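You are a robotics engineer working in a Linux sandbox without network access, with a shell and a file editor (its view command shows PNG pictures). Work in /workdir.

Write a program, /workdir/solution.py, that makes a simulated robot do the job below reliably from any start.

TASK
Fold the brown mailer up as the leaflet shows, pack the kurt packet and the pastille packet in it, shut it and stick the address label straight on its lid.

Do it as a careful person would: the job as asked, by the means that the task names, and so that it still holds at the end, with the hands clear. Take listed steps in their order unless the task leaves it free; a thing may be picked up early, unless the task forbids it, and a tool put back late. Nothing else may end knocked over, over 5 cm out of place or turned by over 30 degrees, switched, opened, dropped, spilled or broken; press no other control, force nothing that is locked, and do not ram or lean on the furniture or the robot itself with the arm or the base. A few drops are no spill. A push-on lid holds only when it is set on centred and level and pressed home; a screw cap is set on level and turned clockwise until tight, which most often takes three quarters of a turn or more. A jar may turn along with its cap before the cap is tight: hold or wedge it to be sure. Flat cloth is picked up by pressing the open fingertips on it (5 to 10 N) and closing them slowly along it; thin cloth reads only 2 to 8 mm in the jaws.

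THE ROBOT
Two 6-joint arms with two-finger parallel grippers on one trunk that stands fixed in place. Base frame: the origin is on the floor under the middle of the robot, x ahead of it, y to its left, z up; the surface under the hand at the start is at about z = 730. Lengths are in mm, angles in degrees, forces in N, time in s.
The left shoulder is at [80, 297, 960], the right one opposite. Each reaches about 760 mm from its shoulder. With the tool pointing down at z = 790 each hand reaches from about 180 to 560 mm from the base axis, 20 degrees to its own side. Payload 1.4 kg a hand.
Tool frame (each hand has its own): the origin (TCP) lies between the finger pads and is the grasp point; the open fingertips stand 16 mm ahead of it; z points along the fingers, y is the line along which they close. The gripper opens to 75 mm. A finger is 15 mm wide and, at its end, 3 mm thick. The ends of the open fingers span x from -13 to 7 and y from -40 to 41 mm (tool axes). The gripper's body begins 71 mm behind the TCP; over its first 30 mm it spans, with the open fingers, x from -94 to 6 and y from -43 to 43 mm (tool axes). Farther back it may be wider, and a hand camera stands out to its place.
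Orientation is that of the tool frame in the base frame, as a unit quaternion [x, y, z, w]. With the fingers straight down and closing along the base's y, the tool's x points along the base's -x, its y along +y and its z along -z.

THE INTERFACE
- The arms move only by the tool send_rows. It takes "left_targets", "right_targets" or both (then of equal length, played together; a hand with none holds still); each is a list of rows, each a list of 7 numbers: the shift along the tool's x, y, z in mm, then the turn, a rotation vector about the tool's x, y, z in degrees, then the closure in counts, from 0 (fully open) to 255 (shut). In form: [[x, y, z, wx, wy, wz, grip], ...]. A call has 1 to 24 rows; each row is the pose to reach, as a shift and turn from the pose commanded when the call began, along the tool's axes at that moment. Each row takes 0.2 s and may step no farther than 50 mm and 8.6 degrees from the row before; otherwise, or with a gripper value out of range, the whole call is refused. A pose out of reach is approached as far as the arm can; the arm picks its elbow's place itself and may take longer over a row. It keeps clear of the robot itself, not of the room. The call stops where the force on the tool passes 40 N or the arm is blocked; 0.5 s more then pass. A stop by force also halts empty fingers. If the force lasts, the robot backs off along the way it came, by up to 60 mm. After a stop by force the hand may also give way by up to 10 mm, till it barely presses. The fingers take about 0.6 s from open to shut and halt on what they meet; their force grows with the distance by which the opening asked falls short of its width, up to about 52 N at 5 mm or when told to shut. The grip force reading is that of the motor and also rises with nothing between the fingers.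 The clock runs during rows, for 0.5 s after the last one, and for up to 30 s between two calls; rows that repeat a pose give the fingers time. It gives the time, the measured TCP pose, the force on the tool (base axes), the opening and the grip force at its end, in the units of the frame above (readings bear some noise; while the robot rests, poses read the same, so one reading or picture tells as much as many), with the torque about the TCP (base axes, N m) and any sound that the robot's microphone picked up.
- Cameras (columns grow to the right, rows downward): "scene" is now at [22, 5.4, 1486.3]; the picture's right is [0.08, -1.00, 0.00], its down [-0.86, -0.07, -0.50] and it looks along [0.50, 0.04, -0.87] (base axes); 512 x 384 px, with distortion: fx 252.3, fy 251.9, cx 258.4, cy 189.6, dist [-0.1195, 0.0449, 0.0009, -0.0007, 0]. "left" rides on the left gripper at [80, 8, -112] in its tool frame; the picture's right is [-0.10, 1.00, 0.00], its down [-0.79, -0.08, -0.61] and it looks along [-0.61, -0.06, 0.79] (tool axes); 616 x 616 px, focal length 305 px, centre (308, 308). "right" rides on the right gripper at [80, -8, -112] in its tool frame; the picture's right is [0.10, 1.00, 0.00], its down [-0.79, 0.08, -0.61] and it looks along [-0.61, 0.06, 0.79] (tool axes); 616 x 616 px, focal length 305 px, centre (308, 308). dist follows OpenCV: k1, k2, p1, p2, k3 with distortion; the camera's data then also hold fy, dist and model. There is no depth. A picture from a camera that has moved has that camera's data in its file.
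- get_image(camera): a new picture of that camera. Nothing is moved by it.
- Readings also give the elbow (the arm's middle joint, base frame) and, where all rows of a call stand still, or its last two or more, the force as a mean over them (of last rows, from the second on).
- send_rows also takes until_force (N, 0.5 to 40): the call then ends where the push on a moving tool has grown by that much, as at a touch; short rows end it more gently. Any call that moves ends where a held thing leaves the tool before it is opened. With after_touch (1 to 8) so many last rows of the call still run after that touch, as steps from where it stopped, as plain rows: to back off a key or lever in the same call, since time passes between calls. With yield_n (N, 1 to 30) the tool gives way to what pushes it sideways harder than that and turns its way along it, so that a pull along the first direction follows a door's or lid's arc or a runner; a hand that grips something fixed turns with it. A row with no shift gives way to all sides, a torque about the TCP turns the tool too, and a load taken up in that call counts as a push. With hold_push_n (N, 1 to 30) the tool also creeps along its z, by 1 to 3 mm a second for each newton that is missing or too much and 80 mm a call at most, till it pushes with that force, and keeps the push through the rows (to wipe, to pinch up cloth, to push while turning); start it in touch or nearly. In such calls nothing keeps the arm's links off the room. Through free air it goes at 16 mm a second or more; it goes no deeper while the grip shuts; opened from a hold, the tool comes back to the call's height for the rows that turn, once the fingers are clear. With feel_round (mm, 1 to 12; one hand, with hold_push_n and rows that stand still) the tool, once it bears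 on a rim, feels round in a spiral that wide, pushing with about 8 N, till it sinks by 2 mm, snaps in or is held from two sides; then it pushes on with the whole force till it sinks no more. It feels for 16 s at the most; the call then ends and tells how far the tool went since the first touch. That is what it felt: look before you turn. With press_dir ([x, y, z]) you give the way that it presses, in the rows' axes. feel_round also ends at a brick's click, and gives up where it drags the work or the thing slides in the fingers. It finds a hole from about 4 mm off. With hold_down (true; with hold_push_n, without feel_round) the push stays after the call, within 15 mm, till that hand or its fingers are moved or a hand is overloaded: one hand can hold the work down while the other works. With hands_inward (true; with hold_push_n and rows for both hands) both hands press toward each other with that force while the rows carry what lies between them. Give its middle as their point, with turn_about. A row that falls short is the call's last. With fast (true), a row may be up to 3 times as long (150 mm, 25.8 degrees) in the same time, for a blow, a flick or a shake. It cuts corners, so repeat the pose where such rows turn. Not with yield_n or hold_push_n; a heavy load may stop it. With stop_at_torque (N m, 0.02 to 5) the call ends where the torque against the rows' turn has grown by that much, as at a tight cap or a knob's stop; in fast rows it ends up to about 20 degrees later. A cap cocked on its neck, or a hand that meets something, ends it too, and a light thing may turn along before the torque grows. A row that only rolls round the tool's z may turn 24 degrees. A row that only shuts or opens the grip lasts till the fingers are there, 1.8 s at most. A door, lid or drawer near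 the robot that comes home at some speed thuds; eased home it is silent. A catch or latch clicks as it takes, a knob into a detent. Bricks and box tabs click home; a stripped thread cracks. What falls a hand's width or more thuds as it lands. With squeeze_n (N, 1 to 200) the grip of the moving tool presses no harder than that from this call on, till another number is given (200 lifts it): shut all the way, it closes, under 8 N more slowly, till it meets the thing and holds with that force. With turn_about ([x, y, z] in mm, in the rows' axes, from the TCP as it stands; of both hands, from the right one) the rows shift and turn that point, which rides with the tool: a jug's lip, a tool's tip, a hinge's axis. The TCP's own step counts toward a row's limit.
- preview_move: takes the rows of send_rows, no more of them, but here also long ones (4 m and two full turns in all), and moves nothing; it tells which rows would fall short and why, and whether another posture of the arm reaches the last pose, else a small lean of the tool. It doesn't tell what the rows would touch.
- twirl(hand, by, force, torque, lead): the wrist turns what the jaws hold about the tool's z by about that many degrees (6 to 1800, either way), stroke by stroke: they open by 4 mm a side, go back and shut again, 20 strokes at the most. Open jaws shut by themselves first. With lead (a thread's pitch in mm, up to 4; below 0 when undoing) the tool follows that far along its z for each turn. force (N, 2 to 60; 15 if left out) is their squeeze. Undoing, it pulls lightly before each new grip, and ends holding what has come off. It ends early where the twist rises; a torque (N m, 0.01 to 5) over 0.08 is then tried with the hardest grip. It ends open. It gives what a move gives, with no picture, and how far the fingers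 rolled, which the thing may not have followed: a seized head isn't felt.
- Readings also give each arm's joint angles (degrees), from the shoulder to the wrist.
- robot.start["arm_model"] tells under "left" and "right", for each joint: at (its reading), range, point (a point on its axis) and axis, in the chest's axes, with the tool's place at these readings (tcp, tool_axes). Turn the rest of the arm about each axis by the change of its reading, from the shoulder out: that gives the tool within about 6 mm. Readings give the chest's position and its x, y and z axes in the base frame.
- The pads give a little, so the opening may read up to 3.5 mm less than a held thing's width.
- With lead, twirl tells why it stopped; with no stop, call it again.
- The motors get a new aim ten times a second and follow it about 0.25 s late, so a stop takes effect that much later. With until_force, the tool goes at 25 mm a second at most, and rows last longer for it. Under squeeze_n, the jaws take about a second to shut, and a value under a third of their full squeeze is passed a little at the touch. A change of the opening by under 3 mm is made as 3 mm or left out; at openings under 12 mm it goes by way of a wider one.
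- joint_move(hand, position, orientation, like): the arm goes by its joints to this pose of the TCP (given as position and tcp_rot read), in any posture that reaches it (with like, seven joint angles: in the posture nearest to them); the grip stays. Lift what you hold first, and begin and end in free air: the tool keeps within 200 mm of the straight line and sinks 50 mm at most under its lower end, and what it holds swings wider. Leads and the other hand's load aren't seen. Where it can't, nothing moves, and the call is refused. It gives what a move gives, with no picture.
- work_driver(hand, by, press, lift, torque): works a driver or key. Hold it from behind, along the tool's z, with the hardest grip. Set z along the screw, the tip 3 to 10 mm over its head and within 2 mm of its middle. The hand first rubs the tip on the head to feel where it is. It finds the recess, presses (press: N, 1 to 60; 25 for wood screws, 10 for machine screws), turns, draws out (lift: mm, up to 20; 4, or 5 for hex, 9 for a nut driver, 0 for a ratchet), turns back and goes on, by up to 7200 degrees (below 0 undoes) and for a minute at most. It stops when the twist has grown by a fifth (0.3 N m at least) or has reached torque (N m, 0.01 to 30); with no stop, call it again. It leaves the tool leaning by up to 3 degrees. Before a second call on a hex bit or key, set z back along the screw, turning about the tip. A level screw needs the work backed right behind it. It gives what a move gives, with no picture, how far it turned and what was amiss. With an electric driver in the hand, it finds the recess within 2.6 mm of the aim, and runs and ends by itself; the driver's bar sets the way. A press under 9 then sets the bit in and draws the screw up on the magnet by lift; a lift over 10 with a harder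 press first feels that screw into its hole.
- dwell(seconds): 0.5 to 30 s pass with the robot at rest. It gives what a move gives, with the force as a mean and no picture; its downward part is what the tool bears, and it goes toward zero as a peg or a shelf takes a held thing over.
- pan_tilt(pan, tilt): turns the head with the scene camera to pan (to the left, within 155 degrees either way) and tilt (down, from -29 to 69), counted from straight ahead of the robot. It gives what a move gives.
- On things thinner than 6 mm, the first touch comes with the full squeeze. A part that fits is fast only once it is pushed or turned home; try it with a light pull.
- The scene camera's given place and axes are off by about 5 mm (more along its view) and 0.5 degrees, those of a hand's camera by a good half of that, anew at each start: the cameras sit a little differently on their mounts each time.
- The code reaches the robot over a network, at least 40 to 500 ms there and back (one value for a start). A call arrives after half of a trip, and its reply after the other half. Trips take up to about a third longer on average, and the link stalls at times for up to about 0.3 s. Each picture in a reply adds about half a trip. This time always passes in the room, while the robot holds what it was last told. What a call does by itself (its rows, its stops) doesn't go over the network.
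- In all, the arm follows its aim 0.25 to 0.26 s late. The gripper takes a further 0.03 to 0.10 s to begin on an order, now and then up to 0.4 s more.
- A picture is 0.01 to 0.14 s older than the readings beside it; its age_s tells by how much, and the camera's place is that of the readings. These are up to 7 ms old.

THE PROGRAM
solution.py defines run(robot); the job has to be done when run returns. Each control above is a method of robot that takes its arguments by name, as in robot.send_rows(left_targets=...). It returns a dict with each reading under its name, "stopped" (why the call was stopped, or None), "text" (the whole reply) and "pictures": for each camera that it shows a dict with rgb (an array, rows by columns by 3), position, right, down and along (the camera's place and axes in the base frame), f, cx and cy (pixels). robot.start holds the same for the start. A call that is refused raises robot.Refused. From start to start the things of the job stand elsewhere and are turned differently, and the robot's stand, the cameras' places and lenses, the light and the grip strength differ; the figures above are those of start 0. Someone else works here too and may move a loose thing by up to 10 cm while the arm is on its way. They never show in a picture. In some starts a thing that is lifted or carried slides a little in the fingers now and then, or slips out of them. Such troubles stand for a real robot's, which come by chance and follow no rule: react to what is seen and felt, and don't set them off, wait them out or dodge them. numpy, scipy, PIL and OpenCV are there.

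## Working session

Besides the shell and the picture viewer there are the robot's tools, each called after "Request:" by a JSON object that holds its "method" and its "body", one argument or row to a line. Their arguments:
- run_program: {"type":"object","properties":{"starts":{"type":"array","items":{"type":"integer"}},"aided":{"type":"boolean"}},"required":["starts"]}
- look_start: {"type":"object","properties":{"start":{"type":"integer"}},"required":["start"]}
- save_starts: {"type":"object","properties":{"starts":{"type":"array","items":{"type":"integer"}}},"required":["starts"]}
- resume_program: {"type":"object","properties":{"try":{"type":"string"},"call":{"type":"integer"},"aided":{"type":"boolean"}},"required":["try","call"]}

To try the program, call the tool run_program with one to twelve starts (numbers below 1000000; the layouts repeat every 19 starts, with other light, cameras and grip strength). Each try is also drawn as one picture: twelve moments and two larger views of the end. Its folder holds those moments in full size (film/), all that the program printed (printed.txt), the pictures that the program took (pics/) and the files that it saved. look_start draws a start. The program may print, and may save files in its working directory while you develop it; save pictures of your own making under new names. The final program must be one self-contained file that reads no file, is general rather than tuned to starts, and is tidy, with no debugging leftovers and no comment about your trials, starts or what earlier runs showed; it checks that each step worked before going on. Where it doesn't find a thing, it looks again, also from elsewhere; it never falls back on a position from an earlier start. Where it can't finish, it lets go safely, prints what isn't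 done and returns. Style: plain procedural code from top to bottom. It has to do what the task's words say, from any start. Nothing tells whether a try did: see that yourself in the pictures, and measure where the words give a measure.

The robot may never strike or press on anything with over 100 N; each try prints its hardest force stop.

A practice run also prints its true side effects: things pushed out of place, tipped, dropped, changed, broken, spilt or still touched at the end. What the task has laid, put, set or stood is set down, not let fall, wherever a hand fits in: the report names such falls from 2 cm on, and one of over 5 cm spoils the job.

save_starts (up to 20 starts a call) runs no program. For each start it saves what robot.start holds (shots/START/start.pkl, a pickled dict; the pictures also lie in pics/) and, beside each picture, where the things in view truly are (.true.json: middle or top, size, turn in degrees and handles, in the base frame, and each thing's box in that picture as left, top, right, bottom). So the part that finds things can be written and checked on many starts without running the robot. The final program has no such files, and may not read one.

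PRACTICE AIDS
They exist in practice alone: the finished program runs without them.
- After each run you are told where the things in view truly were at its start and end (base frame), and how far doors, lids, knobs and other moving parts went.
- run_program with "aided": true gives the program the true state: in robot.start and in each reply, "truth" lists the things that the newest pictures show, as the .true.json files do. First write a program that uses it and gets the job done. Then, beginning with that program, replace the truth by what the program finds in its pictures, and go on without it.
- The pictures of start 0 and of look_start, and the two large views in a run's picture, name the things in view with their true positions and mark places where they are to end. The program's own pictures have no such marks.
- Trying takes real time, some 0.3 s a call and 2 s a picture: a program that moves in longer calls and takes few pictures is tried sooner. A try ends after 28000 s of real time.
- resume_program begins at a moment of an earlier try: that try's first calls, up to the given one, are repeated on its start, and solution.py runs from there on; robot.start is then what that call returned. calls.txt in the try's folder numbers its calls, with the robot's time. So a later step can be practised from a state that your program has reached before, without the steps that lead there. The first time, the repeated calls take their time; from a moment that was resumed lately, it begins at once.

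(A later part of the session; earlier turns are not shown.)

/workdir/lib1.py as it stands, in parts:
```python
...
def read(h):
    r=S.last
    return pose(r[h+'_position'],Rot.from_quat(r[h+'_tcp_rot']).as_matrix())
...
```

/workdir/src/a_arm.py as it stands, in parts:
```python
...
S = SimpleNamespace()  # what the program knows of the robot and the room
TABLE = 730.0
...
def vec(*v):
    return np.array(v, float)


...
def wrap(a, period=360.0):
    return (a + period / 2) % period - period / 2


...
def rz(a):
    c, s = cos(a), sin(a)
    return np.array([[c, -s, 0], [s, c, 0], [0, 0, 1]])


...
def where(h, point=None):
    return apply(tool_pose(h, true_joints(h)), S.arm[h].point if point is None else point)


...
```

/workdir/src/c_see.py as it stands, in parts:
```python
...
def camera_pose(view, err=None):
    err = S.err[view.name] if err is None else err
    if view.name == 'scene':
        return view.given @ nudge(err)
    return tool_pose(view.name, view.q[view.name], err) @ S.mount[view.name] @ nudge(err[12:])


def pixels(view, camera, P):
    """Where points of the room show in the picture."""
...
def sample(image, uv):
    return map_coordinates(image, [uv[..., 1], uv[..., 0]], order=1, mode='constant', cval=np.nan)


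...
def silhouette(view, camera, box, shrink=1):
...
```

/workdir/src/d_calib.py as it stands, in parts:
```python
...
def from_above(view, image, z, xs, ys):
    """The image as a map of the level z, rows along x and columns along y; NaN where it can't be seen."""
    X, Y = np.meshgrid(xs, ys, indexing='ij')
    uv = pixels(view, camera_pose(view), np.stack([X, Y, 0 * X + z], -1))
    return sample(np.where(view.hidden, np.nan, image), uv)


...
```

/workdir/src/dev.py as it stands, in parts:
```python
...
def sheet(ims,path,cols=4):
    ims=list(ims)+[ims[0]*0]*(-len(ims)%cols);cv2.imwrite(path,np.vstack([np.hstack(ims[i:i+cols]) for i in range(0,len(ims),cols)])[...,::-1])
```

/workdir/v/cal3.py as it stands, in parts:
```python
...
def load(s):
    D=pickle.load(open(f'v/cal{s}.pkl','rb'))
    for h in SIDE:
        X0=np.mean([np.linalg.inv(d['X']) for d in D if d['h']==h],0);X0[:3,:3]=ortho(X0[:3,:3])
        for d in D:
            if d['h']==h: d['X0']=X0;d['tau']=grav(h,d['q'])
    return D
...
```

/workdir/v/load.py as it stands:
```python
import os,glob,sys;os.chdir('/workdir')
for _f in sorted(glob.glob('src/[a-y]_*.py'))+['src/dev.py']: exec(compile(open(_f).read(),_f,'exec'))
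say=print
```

View /workdir/v/a.png

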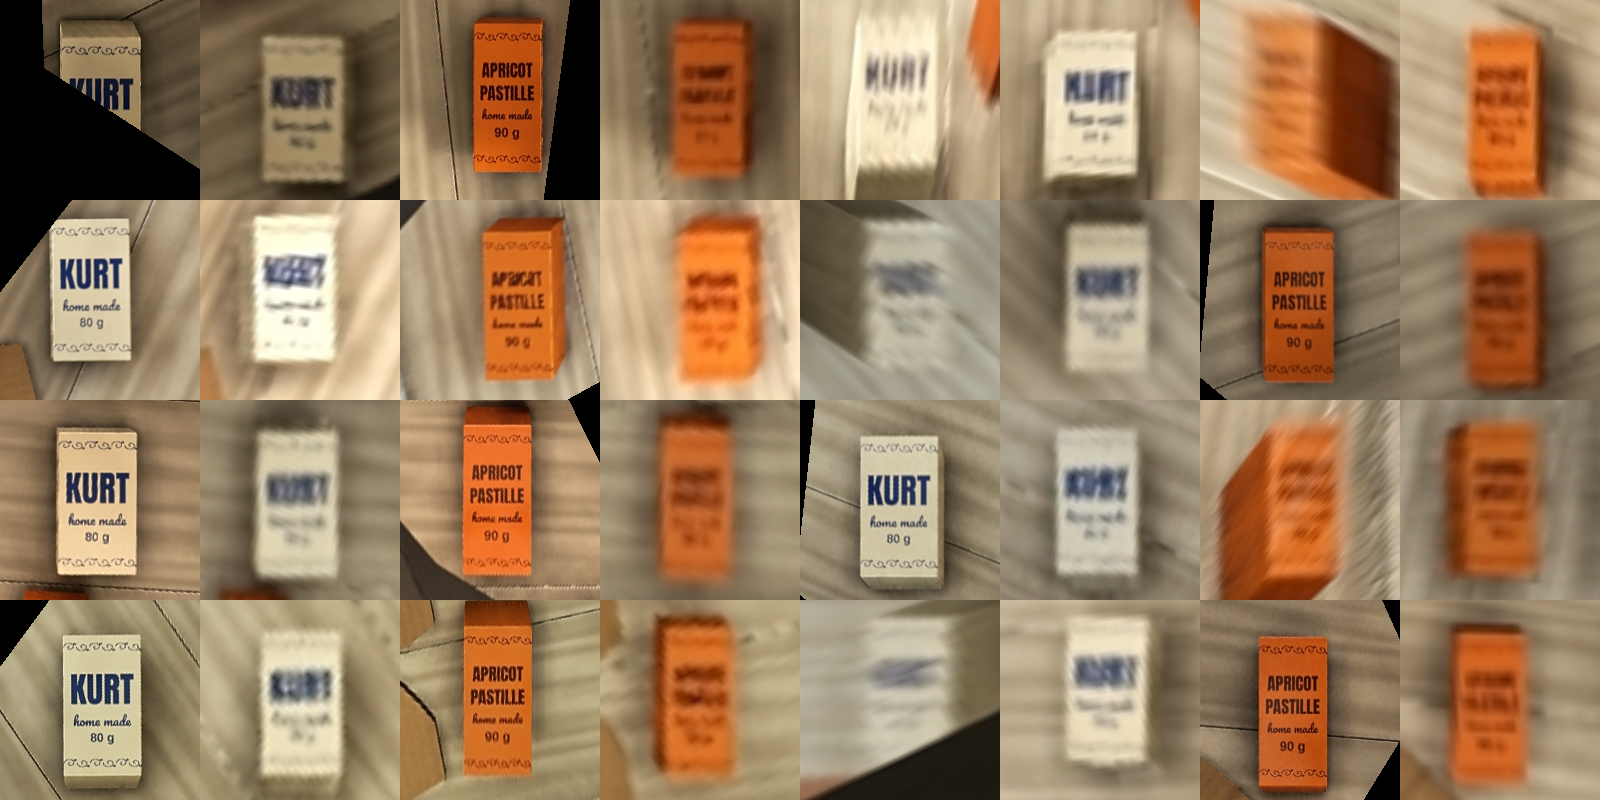

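```bash
cd /workdir; cat > src/e_things.py <<'E'


# ---------------------------------------------------------------- the other things on the table

# Each line of print: from y, to y, half its width, how dark it is.
PACKETS = {
    'kurt packet': SimpleNamespace(size=vec(55, 100, 21), tint=(-9, -0.12), lines=(
        (33, 41, 26, 0.25), (2, 23, 22, 0.8), (-12, -5, 20, 0.4), (-25, -18, 8.5, 0.4), (-41, -33, 26, 0.25))),
    'pastille packet': SimpleNamespace(size=vec(48, 105, 18), tint=(0.75, 9), lines=(
        (39.5, 46, 23, 0.3), (13, 23.5, 18, 0.7), (-3, 8, 19, 0.7), (-16, -9.5, 17, 0.45), (-28, -21, 8.5, 0.45),
        (-46, -39.5, 23, 0.3)))}
CELL = 4.0
MAP_X, MAP_Y = np.arange(100, 950, CELL), np.arange(-720, 720, CELL)


def table_colour(view):
    """The bare table's redness and brightness in this picture."""
    xs, ys = np.arange(300, 620, 10.0), np.arange(-480, 540, 10.0)
    red, light = (from_above(view, image, TABLE, xs, ys) for image in (view.red, view.light))
    if np.isfinite(red).sum() < 50:
        return np.median(view.red), np.median(view.light)
    bare = np.nanpercentile(red, 25)
    return bare, np.median(light[abs(red - bare) < 0.15])


def print_of(packet, yaw, cell, blur):
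    """The packet's print seen from above, and the mask of its top."""
    x, y = np.tensordot(rz(-yaw)[:2, :2], np.meshgrid(*[np.arange(-60, 60.1, cell)] * 2, indexing='ij'), 1)
    ink = sum(dark * np.clip((half - abs(x)) / cell + 0.5, 0, 1) * np.clip(np.minimum(y - y0, y1 - y) / cell + 0.5, 0, 1)
              for y0, y1, half, dark in packet.lines)
    top = (abs(x) < packet.size[0] / 2 - 2) & (abs(y) < packet.size[1] / 2 - 2)
    return cv2.GaussianBlur(-ink.astype(np.float32), (0, 0), blur / cell), top.astype(np.float32)


def match_print(view, name, z, xs, ys, yaws):
    packet, cell = PACKETS[name], xs[1] - xs[0]
    light, red = (from_above(view, image, z, xs, ys).astype(np.float32) for image in (view.light, view.red))
    if np.isfinite(light).sum() < 100:
        return 0.0, None
    light = cv2.GaussianBlur(np.nan_to_num(light - np.nanmedian(light)), (0, 0), 2 / cell)
    tint = cv2.GaussianBlur(np.nan_to_num(red - table_colour(view)[0]), (0, 0), 9 / cell)
    half, best = int(60 / cell), (0.0, None)
    right_colour = ((packet.tint[0] < tint) & (tint < packet.tint[1]))[half:-half, half:-half]
    for yaw in yaws:
        ink, top = print_of(packet, yaw, cell, 2.5)
        score = np.nan_to_num(cv2.matchTemplate(light, ink, cv2.TM_CCOEFF_NORMED, mask=top), posinf=0) * right_colour
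        i, j = np.unravel_index(np.where(score < 1, score, 0).argmax(), score.shape)
        if score[i, j] > best[0]:
            best = (score[i, j], SimpleNamespace(top=vec(xs[i + half], ys[j + half], z), yaw=yaw))
    return best


def find_packet(view, name, floor=TABLE, near=None):
    """The middle of the packet's top and its turn, by its colour and print; None if it isn't seen."""
    z = floor + PACKETS[name].size[2]
    xs, ys = (np.arange(120, 830, 3.0), np.arange(-420, 720, 3.0)) if near is None else (
        np.arange(-190, 190, 3.0) + v for v in near[:2])
    score, rough = match_print(view, name, z, xs, ys, np.arange(-180, 180, 9.0))
    if score < 0.45:
        return None
    xs, ys = (np.arange(-70, 70, 1.5) + v for v in rough.top[:2])
    score, exact = match_print(view, name, z, xs, ys, rough.yaw + np.arange(-9, 9.1, 1.5))
    if exact: exact.score = score
    return exact if score > 0.6 else None


def survey(view):
    """Maps how far each spot is from the feeder and the leaflet, and from anything that isn't bare table."""
    bare_red, bare_light = table_colour(view)
    red, light = (from_above(view, image, TABLE, MAP_X, MAP_Y) for image in (view.red - bare_red, view.light - bare_light))
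    X, Y = np.meshgrid(MAP_X, MAP_Y, indexing='ij')
    loose = from_above(view, silhouette(view, camera_pose(view), S.box).astype(float), TABLE, MAP_X, MAP_Y) > 0
    loose = cv2.dilate(loose.astype(np.uint8), np.ones((7, 7), np.uint8)) > 0
    for found in filter(None, S.packets.values()):
        loose |= np.hypot(X - found.top[0] - 8, Y - found.top[1] - 6) < 75

    def solid(mask):
        return cv2.morphologyEx((mask & ~loose).astype(np.uint8), cv2.MORPH_OPEN, np.ones((3, 3), np.uint8))

    def distance(mask):
        return cv2.distanceTransform(1 - mask, cv2.DIST_L2, 5) * CELL

    not_table = solid(~((abs(red) < 0.25) & (light > -1.2)))
    fronts = [MAP_X[np.flatnonzero(column[MAP_X < 330]).max(initial=0)] for column in not_table.T[abs(MAP_Y - 130) < 330]]
    S.front = np.percentile(fronts, 70)
    drawings = solid((red > 0.25) & (X > 570) & (Y > -150) & (Y < 520))
    leaflet = cv2.dilate(drawings, np.ones((24, 19), np.uint8), anchor=(9, 9))
    feeder = solid((light < -1.2) & (X > S.front + 10) & (Y < 0))
    S.clear, S.bare = distance(leaflet | feeder), distance(leaflet | not_table)


def on_map(distances, P):
    return map_coordinates(distances, [(P[..., 0] - MAP_X[0]) / CELL, (P[..., 1] - MAP_Y[0]) / CELL], order=1, mode='nearest')
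E
cat > v/t5.py <<'E'
exec(open('/workdir/v/load.py').read())
L=pickle.load(open('v/layouts.pkl','rb'));ims=[]
for d in sorted(glob.glob('runs/021_*')):
    views,S.err,S.box,S.mount=pickle.load(open(d+'/views.pkl','rb'));s=int(d[-2:])%19;v=views[0];t0=time.time()
    S.packets={n:find_packet(v,n) for n in PACKETS};t1=time.time();survey(v);o=[]
    for n,f in S.packets.items():
        t=L[s][n];o.append('%s %.0f s%.2f'%(f.top[:2]-t['centre'][:2],wrap(f.yaw-t['yaw']),f.score) if f else 'NONE')
        for w in views[1:4]:
            g=find_packet(w,n,near=t['centre'])
            if g: o.append('  (%s %.0f s%.2f)'%(g.top[:2]-t['centre'][:2],wrap(g.yaw-t['yaw']),g.score))
    print(d[-2:],'%.1f'%(t1-t0),'front',S.front,*o)
    im=np.dstack([np.nan_to_num(from_above(v,v.rgb[...,k].astype(float),TABLE,MAP_X,MAP_Y)) for k in range(3)]).astype(np.uint8)
    im[(S.bare>0)&(S.bare<6)]=(0,255,0);im[(S.clear>0)&(S.clear<6)]=(255,0,0);ims.append(cv2.resize(im[::-1,::-1],None,fx=1.4,fy=1.4))
sheet(ims,'v/a.png',3)
E
python3 v/t5.py
```

```text
21 1.1 front 180.39999999999998 [459.5 160. ] -42 s0.84 [-4.5  0.5] 0 s0.88   ([-5. -2.] 0 s0.91)
22 1.0 front 288.0 [-3.5 -3.5] -1 s0.92 [-1.5 -1.5] -2 s0.88
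24 1.0 front 244.0 [-6.5  5. ] 2 s0.92   ([-9.5  2.5] 2 s0.90) [-8.   6.5] 2 s0.91   ([-9.5  5.5] 0 s0.91)
26 1.0 front 180.0 [-3.5  3. ] -0 s0.90 [-3.  2.] -2 s0.88   ([-0.5  2.5] -2 s0.61)
27 1.0 front 192.0 [ 4.  -2.5] 0 s0.90   ([ 2.5 -2. ] 0 s0.90)   ([ 4.  -3.5] -3 s0.74) [ 2.  -2.5] 0 s0.89   ([ 1. -5.] 0 s0.65)   ([ 2.5 -2. ] 0 s0.83)   ([ 1.  -3.5] 0 s0.92)
28 1.0 front 288.0 [-1.5  2.5] 0 s0.92   ([-5.  -0.5] 0 s0.91) [1.  3.5] 0 s0.91   ([-3.5 23.5] -172 s0.67)   ([-2.  -0.5] 0 s0.91)   ([-48.5 -50. ] -16 s0.77)
29 1.0 front 192.0 [-1.  -2.5] 2 s0.91   ([-2.  -3.5] 1 s0.92) [1. 0.] 0 s0.92   ([-0.5 -2. ] 0 s0.93)   ([ 1.  -3.5] 0 s0.87)   ([-0.5 -2. ] 0 s0.94)
37 1.0 front 196.0 [ 6.5 -4. ] -0 s0.91 [ 5.5 -6.5] -2 s0.90
```

View /workdir/v/a.png

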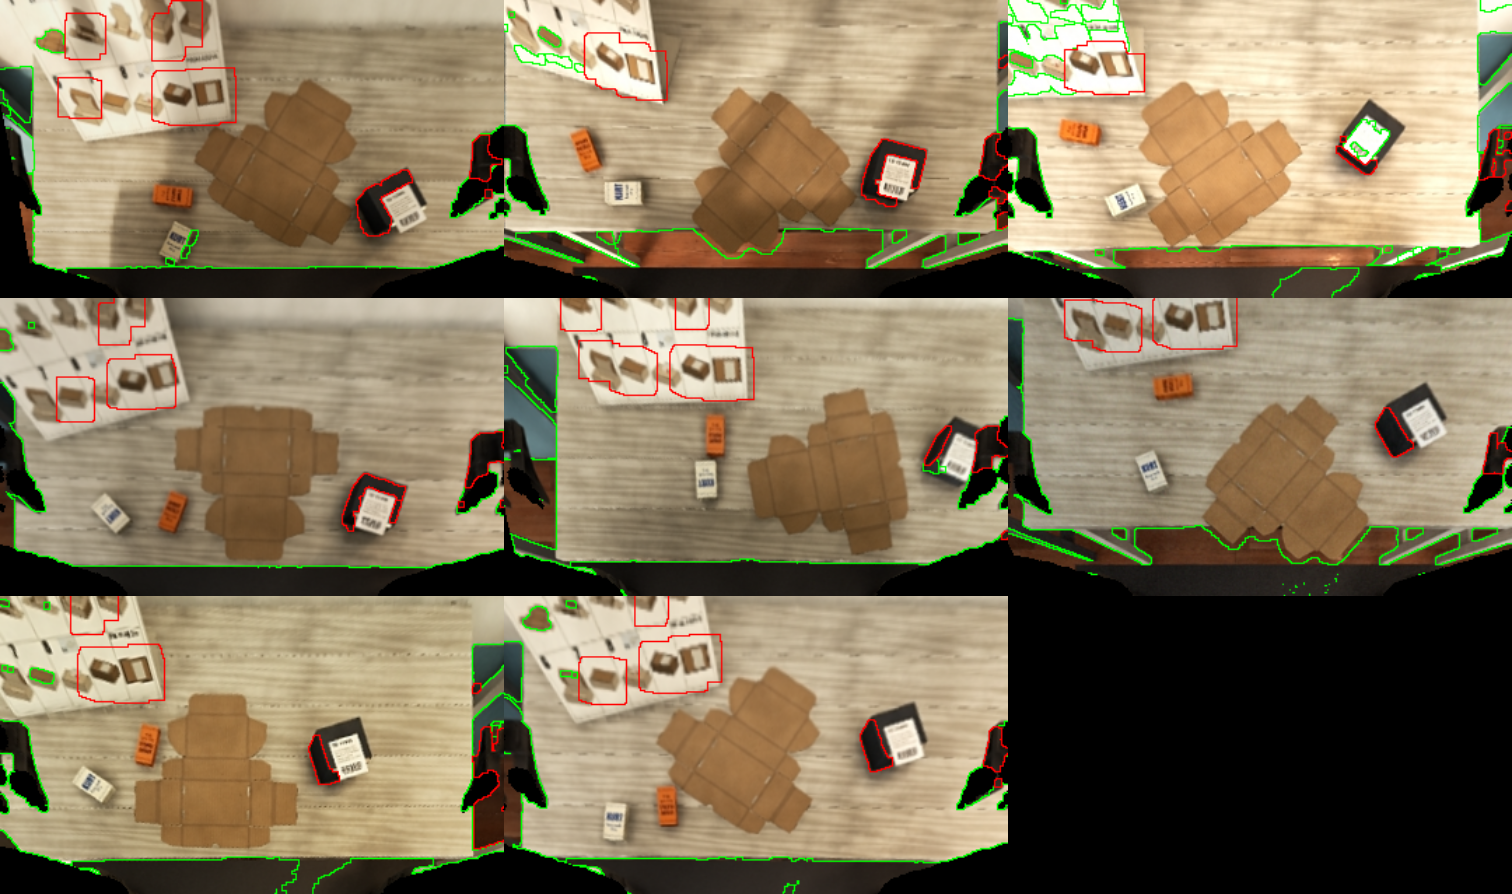

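```bash
cd /workdir; cat > v/t4.py <<'E'
exec(open('/workdir/v/load.py').read())
L=pickle.load(open('v/layouts.pkl','rb'));ims=[]
for d in sorted(glob.glob('runs/021_*')):
    views,S.err,S.box,S.mount=pickle.load(open(d+'/views.pkl','rb'));s=int(d[-2:])%19
    for nm,z in(('address label',805),):
        t=L[s][nm];c=t['centre'];U,V=np.meshgrid(np.arange(-110,110,.7),np.arange(-110,110,.7));P=np.stack([U,-V,0*U],-1)@rz(t['yaw']).T+[c[0],c[1],z]
        best=None
        for v in views[1:]:
            cam=camera_pose(v);uv=pixels(v,cam,P);ok=np.nan_to_num(sample((~v.hidden).astype(float),uv)).mean()*(np.nanmean(uv[...,1])<420);dd=cam[:3,3]-P[150,150];sc=ok+dd[2]/np.linalg.norm(dd)*.5
            if best is None or sc>best[0]: best=(sc,v,uv)
        for v,uv in(best[1:],(views[0],pixels(views[0],camera_pose(views[0]),P))):
            ims.append(np.dstack([np.nan_to_num(sample(v.rgb[...,k].astype(float),uv)) for k in range(3)]).astype(np.uint8))
print(t,L[10]['label feeder'])
sheet(ims,'v/a.png',4)
E
python3 v/t4.py
```

```text
{'name': 'address label', 'centre': [480.0, -373.0, 805.0], 'size': [76.0, 100.0, 0.0], 'yaw': -71.0, 'tilt': 0, 'foot_top_z': [804.0, 806.0]} {'name': 'label feeder', 'centre': [470.0, -237.0, 767.0], 'size': [120.0, 118.0, 75.0], 'yaw': -73.0, 'tilt': 0, 'foot_top_z': [730.0, 805.0]}
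```

View /workdir/v/a.png

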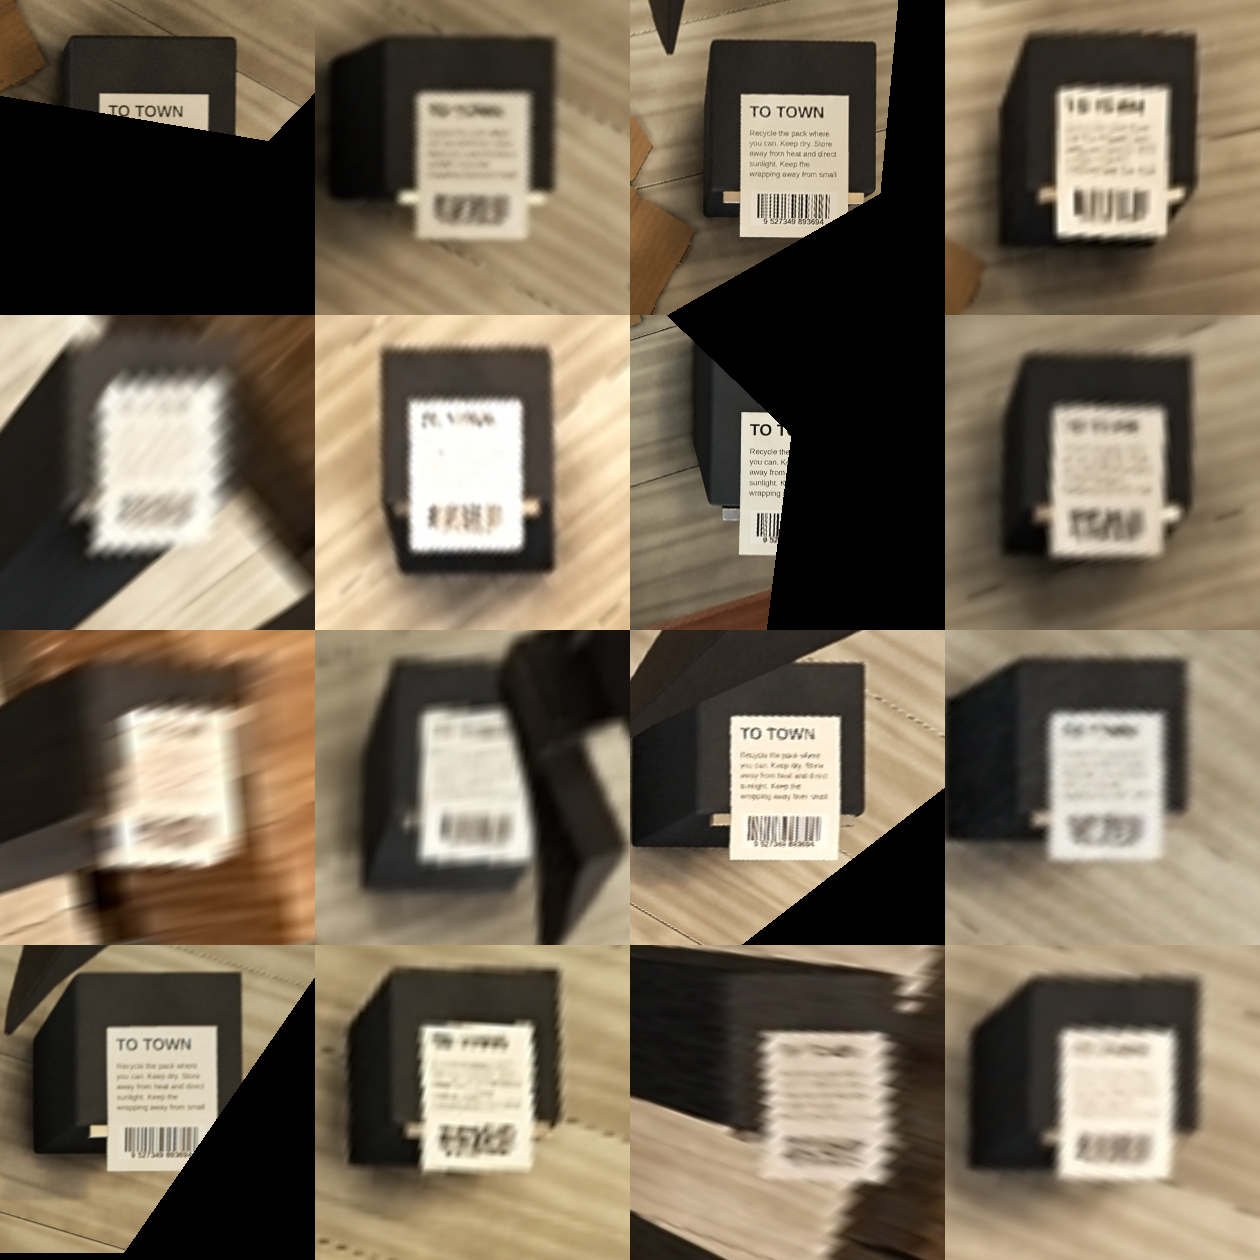

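```bash
cd /workdir; cat > src/e_things.py <<'E'


# ---------------------------------------------------------------- the other things on the table

# Seen from above, each is made of bands (from y, to y, half the width); those of its print add up to its darkness.
LOOKS = {
    'kurt packet': SimpleNamespace(height=21, width=55, reach=60, tint=(-9, -0.1), top=[(-48, 48, 25.5)], print=(
        (33, 41, 26, 0.25), (2, 23, 22, 0.8), (-12, -5, 20, 0.4), (-25, -18, 8.5, 0.4), (-41, -33, 26, 0.25))),
    'pastille packet': SimpleNamespace(height=18, width=48, reach=60, tint=(0.7, 9), top=[(-50, 50, 22)], print=(
        (39.5, 46, 23, 0.3), (13, 23.5, 18, 0.7), (-3, 8, 19, 0.7), (-16, -9.5, 17, 0.45), (-28, -21, 8.5, 0.45),
        (-46, -39.5, 23, 0.3))),
    'label': SimpleNamespace(height=75, reach=102, tint=(-9, 0.3), top=[(-14, 83, 55), (-47, 0, 35)], print=(
        (-18, 95, 65, 1.6), (-18, 50, 38, -1.6), (-40, -20, 26, 0.6), (33, 43, 28, 0.3)))}
PACKETS = ('kurt packet', 'pastille packet')
CELL = 4.0
MAP_X, MAP_Y = np.arange(100, 950, CELL), np.arange(-720, 720, CELL)


def table_colour(view):
    """The bare table's redness and brightness in this picture."""
    xs, ys = np.arange(300, 620, 10.0), np.arange(-480, 540, 10.0)
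    red, light = (from_above(view, image, TABLE, xs, ys) for image in (view.red, view.light))
    if np.isfinite(red).sum() < 50:
        red, light = view.red, view.light
    bare = np.nanpercentile(red, 25, method='nearest')
    return bare, np.median(light[abs(red - bare) < 0.15])


def match_print(view, name, z, xs, ys, yaws):
    """How well the thing's print fits a map of the level z at best, and where."""
    looks, cell = LOOKS[name], xs[1] - xs[0]
    light, red = (from_above(view, image, z, xs, ys).astype(np.float32) for image in (view.light, view.red))
    if np.isfinite(light).sum() < 100:
        return 0.0, None
    light = cv2.GaussianBlur(np.nan_to_num(light - np.nanmedian(light)), (0, 0), 2 / cell)
    red = np.nan_to_num(red - table_colour(view)[0]).astype(np.float32)
    half, best = int(looks.reach / cell), (0.0, None)
    for yaw in yaws:
        x, y = np.tensordot(rz(-yaw)[:2, :2], np.mgrid[-half:half + 1, -half:half + 1] * cell, 1)

        def band(y0, y1, x1):
            return np.prod(np.clip(np.array([x1 - abs(x), y - y0, y1 - y]) / cell + 0.5, 0, 1), 0).astype(np.float32)

        ink = cv2.GaussianBlur(sum(dark * band(*edges) for *edges, dark in looks.print), (0, 0), 2.5 / cell)
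        top = (sum(band(*edges) for edges in looks.top) > 0.5).astype(np.float32)
        tint = cv2.matchTemplate(red, ink ** 3 / (ink ** 3).sum(), cv2.TM_CCORR)
        score = np.nan_to_num(cv2.matchTemplate(light, -ink, cv2.TM_CCOEFF_NORMED, mask=top))
        score[(score > 1) | (tint < looks.tint[0]) | (tint > looks.tint[1])] = 0
        i, j = np.unravel_index(score.argmax(), score.shape)
        if score[i, j] > best[0]:
            best = (score[i, j], SimpleNamespace(top=vec(xs[i + half], ys[j + half], z), yaw=yaw))
    return best


def find_thing(view, name, floor=TABLE, near=None):
    """The middle of the thing's top and its turn; None if it isn't seen."""
    z, reach = floor + LOOKS[name].height, LOOKS[name].reach
    if near is not None:
        xs, ys = (np.arange(-reach - 130, reach + 130, 3.0) + v for v in near[:2])
    else:
        xs, ys = np.arange(180 - reach, 770 + reach, 3.0), np.arange(-680 - reach, 680 + reach, 3.0)
    score, rough = match_print(view, name, z, xs, ys, np.arange(-180, 180, 9.0))
    if score < 0.5:
        return None
    xs, ys = (np.arange(-reach - 8, reach + 8, 1.0) + v for v in rough.top[:2])
    score, exact = match_print(view, name, z, xs, ys, rough.yaw + np.arange(-7, 7.1))
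    if exact: exact.score = score
    return exact if score > 0.78 else None


def survey(view):
    """Maps how far each spot is from the feeder and the leaflet, and from anything that isn't bare table."""
    bare_red, bare_light = table_colour(view)
    red, light = (from_above(view, image, TABLE, MAP_X, MAP_Y) for image in (view.red - bare_red, view.light - bare_light))
    X, Y = np.meshgrid(MAP_X, MAP_Y, indexing='ij')
    loose = from_above(view, silhouette(view, camera_pose(view), S.box).astype(float), TABLE, MAP_X, MAP_Y) > 0
    loose = cv2.dilate(loose.astype(np.uint8), np.ones((7, 7), np.uint8)) > 0
    for name in PACKETS:
        loose |= np.hypot(X - S.things[name].top[0] - 5, Y - S.things[name].top[1] - 3) < 85

    def solid(mask, cells):
        return cv2.morphologyEx((mask & ~loose).astype(np.uint8), cv2.MORPH_OPEN, np.ones((cells, cells), np.uint8))

    not_table = solid(~((abs(red) < 0.25) & (light > -1.4)), 4)
    S.front = np.percentile([MAP_X[np.flatnonzero(column[MAP_X < 330]).max(initial=0)]
                             for column in not_table.T[abs(MAP_Y - 130) < 330]], 70)
    blocked = solid((red > 0.2) & (X > 570) & (Y > -150) & (Y < 520), 3)
    blocked = cv2.dilate(blocked, np.ones((60, 45), np.uint8), anchor=(36, 45 - 9))
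    blocked = cv2.dilate(solid((red > 0.2) & (X > 570) & (Y > -150) & (Y < 520), 3), np.ones((45, 36), np.uint8), anchor=(25, 30))
    label = S.things['label']
    x, y = np.tensordot(rz(-label.yaw)[:2, :2], [X - label.top[0], Y - label.top[1]], 1)
    blocked |= (abs(x) < 61) & (abs(y - 30) < 61)
    S.clear, S.bare = (cv2.distanceTransform(1 - mask, cv2.DIST_L2, 5) * CELL for mask in (blocked, blocked | not_table))


def on_map(distances, P):
    return map_coordinates(distances, [(P[..., 0] - MAP_X[0]) / CELL, (P[..., 1] - MAP_Y[0]) / CELL], order=1, mode='nearest')
E
python3 - <<'E'
s=open('/workdir/src/e_things.py').read()
a=s.index("    blocked = solid((red > 0.2)");b=s.index("    label = S.things")
s=s[:a]+"""    drawings = solid((red > 0.2) & (X > 570) & (Y > -150) & (Y < 520), 3)
    blocked = cv2.dilate(drawings, np.ones((45, 36), np.uint8), anchor=(26, 29))  # the leaflet round its drawings
"""+s[b:]
open('/workdir/src/e_things.py','w').write(s)
E
cat > v/t5.py <<'E'
exec(open('/workdir/v/load.py').read())
L=pickle.load(open('v/layouts.pkl','rb'));ims=[]
for d in sorted(glob.glob('runs/021_*')):
    views,S.err,S.box,S.mount=pickle.load(open(d+'/views.pkl','rb'));s=int(d[-2:])%19;v=views[0];t0=time.time()
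    S.things={n:find_thing(v,n) for n in LOOKS};t1=time.time();o=[]
    for n,f in S.things.items():
        t=L[s][n.replace('label','address label')];o.append('| %s %.0f s%.2f'%(f.top[:2]-t['centre'][:2],wrap(f.yaw-t['yaw']),f.score) if f else 'NONE')
        if not f: S.things[n]=SimpleNamespace(top=np.array(t['centre']),yaw=t['yaw'])
        for w in views[1:3]:
            g=find_thing(w,n,near=t['centre'])
            if g: o.append('  (%s %.0f s%.2f)'%(g.top[:2]-t['centre'][:2],wrap(g.yaw-t['yaw']),g.score))
    survey(v);print(d[-2:],'%.1f'%(t1-t0),'front',S.front,*o)
    pickle.dump({k:getattr(S,k) for k in('things','clear','bare','front','box','err','mount')},open(f'v/survey{d[-2:]}.pkl','wb'))
    im=np.dstack([np.nan_to_num(from_above(v,v.rgb[...,k].astype(float),TABLE,MAP_X,MAP_Y)) for k in range(3)]).astype(np.uint8)
    im[(S.bare>0)&(S.bare<6)]=(0,255,0);im[(S.clear>0)&(S.clear<6)]=(255,0,0);ims.append(cv2.resize(im[::-1,::-1],None,fx=1.4,fy=1.4))
sheet(ims,'v/a.png',3)
E
python3 v/t5.py
```

```text
21 2.3 front 184.0 | [-7.  2.] 1 s0.88 | [-5.  0.] 0 s0.89   ([-5. -2.] -1 s0.91) | [-4. -2.] -1 s0.98
22 2.3 front 292.0 | [-4. -3.] -1 s0.92 | [-1. -1.] -1 s0.88 | [-2. -6.] -1 s0.99   ([-6. -3.] -1 s0.99)
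24 2.3 front 248.0 | [-7.  5.] 1 s0.92   ([-9.  3.] 1 s0.91) | [-7.  6.] 2 s0.91   ([-10.   6.] 1 s0.91) | [3. 3.] 1 s0.98
26 2.3 front 184.0 | [-3.  3.] 0 s0.90 | [-4.  2.] -1 s0.88 | [-5. -2.] -1 s0.98
27 2.3 front 196.0 | [ 4. -2.] 0 s0.90   ([ 3. -2.] 0 s0.90) | [ 2. -3.] 0 s0.90   ([ 2. -2.] 0 s0.85) | [3. 1.] 5 s0.91
28 2.3 front 292.0 | [-2.  3.] 0 s0.92   ([-6.  0.] 1 s0.91) | [1. 4.] 1 s0.91   ([-2.  0.] -1 s0.92) | [ 4. -1.] 1 s0.98   ([-1.  1.] 1 s0.98)
29 2.4 front 192.0 | [-1. -2.] 2 s0.91   ([-2. -4.] 1 s0.92) | [ 1. -1.] 0 s0.92   ([ 0. -1.] 0 s0.93)   ([ 1. -3.] -1 s0.88) | [ 6. -2.] 1 s0.99   ([ 4. -2.] 1 s0.97)
37 2.3 front 196.0 | [ 7. -4.] 0 s0.92 | [ 5. -6.] -4 s0.90 | [ 4. -9.] -1 s0.98
```

View /workdir/v/a.png

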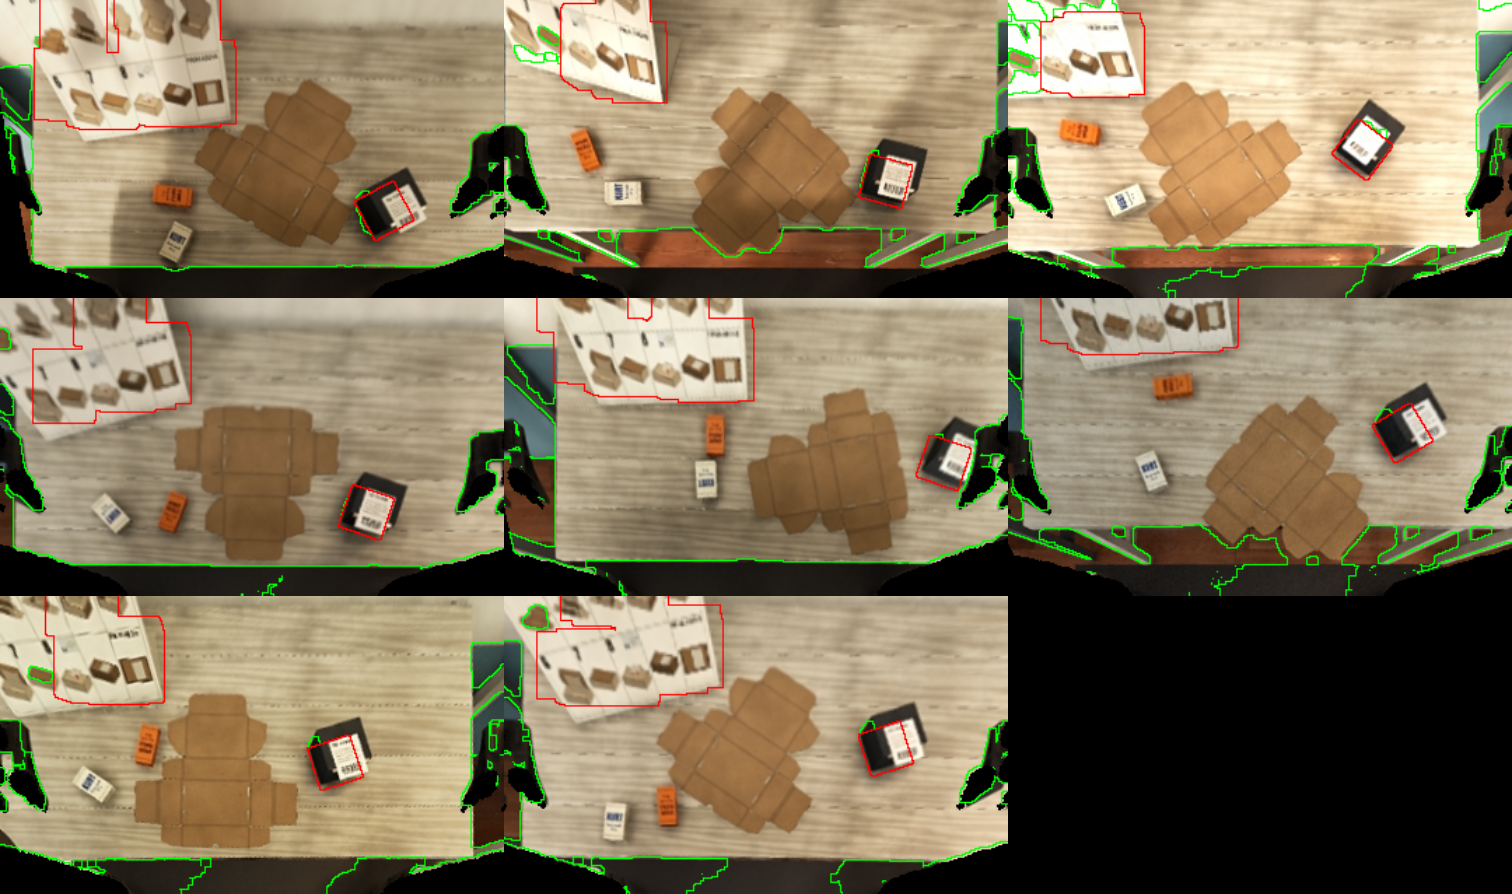

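```bash
cd /workdir; f=runs/015_start54/solution.py; n=$(grep -n "^def restore" $f | cut -d: -f1); tail -n +$((n+6)) $f | cut -c1-330; for s in 54 16; do cat runs/015_start$s/log.txt 2>/dev/null | cut -c1-200 | head -45; done
```

```text
def clamp_lift(h,edge,inward,side,squeeze,push,lift,tag):
    inward=Md(*inward);side=Md(*side);z=-UP*cos(15)-side*sin(15)
    sg=1 if np.cross(inward,z)@side>0 else -1
    R0=tool(z,inward*sg);axis=np.cross(UP,inward)
    pt=vec(4.5,sg*38.5,16);p=M(*edge)+inward*70+UP*3
    R=turn(-axis*3)@R0
    go({h:[way(p+UP*40,R,opening=75,point=pt,step=45,swing=8),way(p+UP*8,R,hold=2)]});rep(h,tag+' above')
    go({h:[way(p-UP*2,R,step=4,hold=1),way(p-UP*2,R,force=-UP*push/2,hold=1),way(p-UP*2,R,force=-UP*push,hold=1)]});rep(h,'pressed')
    say('outer tip',apply(inverse(S.M),where(h,pt*[1,-1,1])))
    go({h:way(p-UP*2,R,force=-UP*push,opening=58,hold=5)},squeeze_n=squeeze);rep(h,'squeezed')
    pt=vec(4.5,sg*(width(h)/2+1),16)
    for a in np.linspace(0,lift,5)[1:]:
        go({h:way(p-UP*2,turn(axis*a)@R,force=-UP*push,point=pt,swing=2.5,hold=1)});rep(h,'lift %d'%a)
    go({h:way(p-UP*2,turn(axis*a)@R,force=-UP*push,opening=75,hold=3)})
    go({h:[way(p,turn(axis*a)@R,hold=1),way(p+UP*50+inward*20,turn(axis*a)@R)]});rep(h,'released')
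def run(robot):
    begin(robot);true_frame();n=start_no();cal=pickle.load(open(f'/workdir/ck/cal{n}.pkl','rb'));S.err={h:cal[h] for h in SIDE}
    park={h:way([300,330*s,960],DOWN) for h,s in SIDE.items()}
    go(park);snap('scene');say(list(truth()))
    sq,push={16:(8,16),35:(12,20),54:(16,24)}[n]
    clamp_lift('left',(-40,-126.3,0),(0,1,0),(-1,0,0),sq,push,38,'front')
    go(park)
    clamp_lift('right',(229.3,0,0),(-1,0,0),(0,-1,0),sq,push,44,'right')
    go(park);snap('scene');rep('left','end');checkpoint('lifted')
['brown mailer', 'kurt packet', 'inside', 'pastille packet', 'address label', 'label feeder', 'left front ear', 'right inner wall', 'right wall top', 'left inner wall', 'left wall top', 'left outer wa
front above l t 7.6 at [-40.  -60.3   9.2] dq [ 0.1 -0.2  0.8 -0.5 -0.2  0.4] w 75.0 [424.0, 29.0, 731.0] -109.0 0 {}
pressed l t 10.4 at [-39.1 -68.9  -6.1] dq [ 0.4  0.7  0.4  1.1 -0.8  0.5] w 74.6 [424.0, 29.0, 731.0] -109.0 0 {}
outer tip [ -39.  -145.9   -6.8]
squeezed l t 13.6 at [-39.4 -69.7  -6.5] dq [ 0.4  0.7  0.5  1.1 -0.8  0.6] w 61.3 [420.0, 31.0, 732.0] -109.0 0 {}
lift 9 l t 15.4 at [-41.7 -69.6  -3.7] dq [ 0.4  0.9 -0.2  2.3  0.1  0.7] w 60.8 [420.0, 31.0, 732.0] -109.0 0 {F: 11}
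lift 19 l t 17.2 at [-42.1 -68.9  -3.9] dq [0.4 0.7 0.5 1.2 0.2 0.6] w 60.2 [420.0, 31.0, 731.0] -109.0 0 {F: 20}
  TEXT 19.6 ['stopped in row 5 (left hand): the held thing left the tool; the commanded pose is now the measured one']
lift 28 l t 19.6 at [-42.7 -70.1   1.2] dq [0. 0. 0. 0. 0. 0.] w 58.9 [420.0, 31.0, 731.0] -109.0 0 {F: 30}
lift 38 l t 21.2 at [-42.1 -64.6  -6.3] dq [0.2 1.2 0.4 0.  0.3 1.7] w 55.4 [421.0, 30.0, 732.0] -109.0 0 {F: 10}
  TEXT 22.2 ['stopped in row 1 (left hand): the force on the tool passed its limit at 49 N (the readings are from after the stop); the commanded pose is now the measured one']
beyond reach left [402.7  78.6 783. ] [ 31.7  65.7  53.3  89.   67.4 -76.7]
beyond reach left [402.7  78.6 783. ] [ 31.4  67.3  44.4  96.5  67.6 -77. ]
released l t 23.9 at [-33.8  17.6  30.6] dq [ -0.3  -0.9   2.1 -14.3   0.7  -0.2] w 75.0 [441.0, 25.0, 732.0] -106.0 0 {F: 10}
beyond reach left [300. 330. 960.] [ 30.3  61.   54.2  91.   67.5 -71.9]
right above r t 31.7 at [158.5 -10.2  10.4] dq [ 1.  -0.6  1.3  0.  -0.3  1.8] w 75.0 [441.0, 25.0, 732.0] -106.0 0 {F: 10}
pressed r t 34.5 at [167.  -14.5  -4.5] dq [ 1.7 -0.2  1.4  1.4  1.9  1.8] w 74.6 [441.0, 25.0, 732.0] -106.0 0 {F: 10}
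outer tip [244.  -15.2  -4.9]
squeezed r t 41.3 at [168.2 -14.5  -4.7] dq [ 1.6 -0.2  1.4  1.6  2.   1.8] w 70.6 [441.0, 25.0, 732.0] -105.0 0 {tR: 1, F: 10}
lift 11 r t 43.3 at [163.5 -12.1  -0.6] dq [ 0.5  0.2  0.   2.4 -0.9  1.2] w 70.1 [441.0, 25.0, 732.0] -105.0 0 {iR: 6, tR: 6, F: 10}
lift 22 r t 45.8 at [163.3 -11.4  -0.6] dq [ 0.6  0.4  0.   2.3 -0.8  1.8] w 66.6 [441.0, 25.0, 732.0] -105.0 0 {iR: 16, tR: 8, F: 10}
lift 33 r t 47.8 at [162.4 -12.   -1.4] dq [ 0.4  0.4  0.4  1.7 -1.7  2.1] w 65.8 [441.0, 25.0, 732.0] -105.0 0 {iR: 28, tR: 7, F: 10}
lift 44 r t 50.3 at [162.4 -12.4  -2.7] dq [ 0.4  0.6  0.5  1.4 -2.1  2. ] w 64.2 [440.0, 25.0, 732.0] -105.0 0 {iR: 43, tR: 4, F: 10}
beyond reach right [ 378.6 -102.7  783. ] [ 39.1  61.4  58.6  90.1 123.1  61.3]
released r t 53.9 at [123.7   0.7  44.7] dq [ 0.4 -0.5  1.  -4.  -1.4  0.8] w 75.0 [441.0, 25.0, 732.0] -105.0 0 {iR: 17, F: 10}
end l t 56.7 at [-244.1 -221.2  230. ] dq [ 0.4 -0.   0.4  0.7  1.5  1.4] w 75.0 [441.0, 25.0, 732.0] -105.0 0 {iR: 17, F: 10}
CHECKPOINT lifted 56.7
['brown mailer', 'kurt packet', 'inside', 'pastille packet', 'address label', 'label feeder', 'left front ear', 'right inner wall', 'right wall top', 'left inner wall', 'left wall top', 'left outer wa
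front above l t 7.1 at [-41.  -58.2   9. ] dq [-0.1  0.1  0.4 -0.4 -0.2  0.2] w 74.9 [424.0, 29.0, 731.0] -109.0 0 {}
pressed l t 9.4 at [-40.2 -64.4  -2.6] dq [ 0.1  0.1  0.6  0.4 -0.5  0.4] w 74.5 [424.0, 29.0, 731.0] -109.0 0 {}
outer tip [ -40.  -141.3   -4.8]
squeezed l t 12.2 at [-39.4 -65.5  -2.6] dq [ 0.2  0.1  0.5  0.7 -0.7  0.7] w 59.3 [420.0, 31.0, 732.0] -109.0 0 {}
lift 9 l t 13.9 at [-43.  -69.8  -2.2] dq [0.3 0.5 0.1 2.3 0.3 0.3] w 58.5 [420.0, 31.0, 732.0] -109.0 0 {}
lift 19 l t 15.5 at [-43.2 -69.3  -1.8] dq [ 0.   0.8 -0.1  2.4  0.  -0. ] w 58.1 [420.0, 31.0, 732.0] -109.0 0 {}
lift 28 l t 17.2 at [-43.3 -67.1  -1.8] dq [-0.   0.5  0.6  1.2  0.1  0.1] w 58.1 [420.0, 31.0, 732.0] -109.0 0 {}
lift 38 l t 18.8 at [-43.3 -66.7  -1.6] dq [0.1 0.4 1.1 0.7 0.5 0.2] w 58.1 [420.0, 31.0, 732.0] -109.0 0 {}
  TEXT 19.7 ['stopped in row 1 (left hand): the force on the tool passed its limit at 40 N (the readings are from after the stop); the commanded pose is now the measured one']
beyond reach left [402.7  78.6 783. ] [ 31.6  65.7  53.9  88.4  67.3 -76.6]
beyond reach left [402.7  78.6 783. ] [ 31.3  67.3  45.   95.8  67.5 -76.9]
released l t 21.2 at [-31.4  16.7  33.1] dq [ -0.   -1.1   1.8 -13.6   0.7  -1. ] w 74.9 [440.0, 21.0, 732.0] -110.0 0 {}
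beyond reach left [300. 330. 960.] [ 30.2  61.   54.6  90.5  67.4 -71.8]
right above r t 28.6 at [156.4  -6.6  10.3] dq [ 0.8 -0.1  0.5  0.2 -0.4  1.8] w 74.9 [440.0, 21.0, 732.0] -110.0 0 {}
pressed r t 30.9 at [161.4  -8.8   1. ] dq [ 1.7 -0.7  0.6  1.6  1.9  1.7] w 74.5 [440.0, 21.0, 732.0] -110.0 0 {}
outer tip [238.4  -9.3  -0.5]
squeezed r t 33.7 at [168.6  -9.   -1.2] dq [ 1.6 -0.6  0.7  2.5  3.2  1.6] w 57.4 [440.0, 21.0, 732.0] -110.0 0 {}
lift 11 r t 35.5 at [174.   -9.4  -0.2] dq [0.3 0.2 0.  3.6 1.4 0.7] w 58.5 [440.0, 21.0, 732.0] -110.0 0 {}
lift 22 r t 37.4 at [172.3  -9.4   0.4] dq [ 0.4  0.6 -0.2  3.4  0.9  0.7] w 58.1 [440.0, 21.0, 732.0] -110.0 0 {}
lift 33 r t 39.2 at [171.3 -14.6   0.3] dq [ 0.6  0.7  0.3  3.1 -0.4  0.4] w 58.1 [440.0, 21.0, 732.0] -110.0 0 {}
lift 44 r t 41.1 at [171.2 -14.5   0.2] dq [ 0.2  1.4 -0.4  3.7 -1.5  0.5] w 58.1 [440.0, 21.0, 732.0] -110.0 0 {}
beyond reach right [ 378.6 -102.7  783. ] [ 39.3  63.4  55.9  91.3 122.6  61.6]
released r t 44.4 at [124.3   2.2  34.2] dq [ 0.3  1.3 -0.  -4.4 -1.2  0.6] w 74.9 [442.0, 23.0, 732.0] -110.0 0 {}
end l t 47.3 at [-248.1 -214.6  225.9] dq [-0.6 -0.2  1.  -1.5  0.1 -0.5] w 74.9 [442.0, 23.0, 732.0] -110.0 0 {}
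CHECKPOINT lifted 47.3
```

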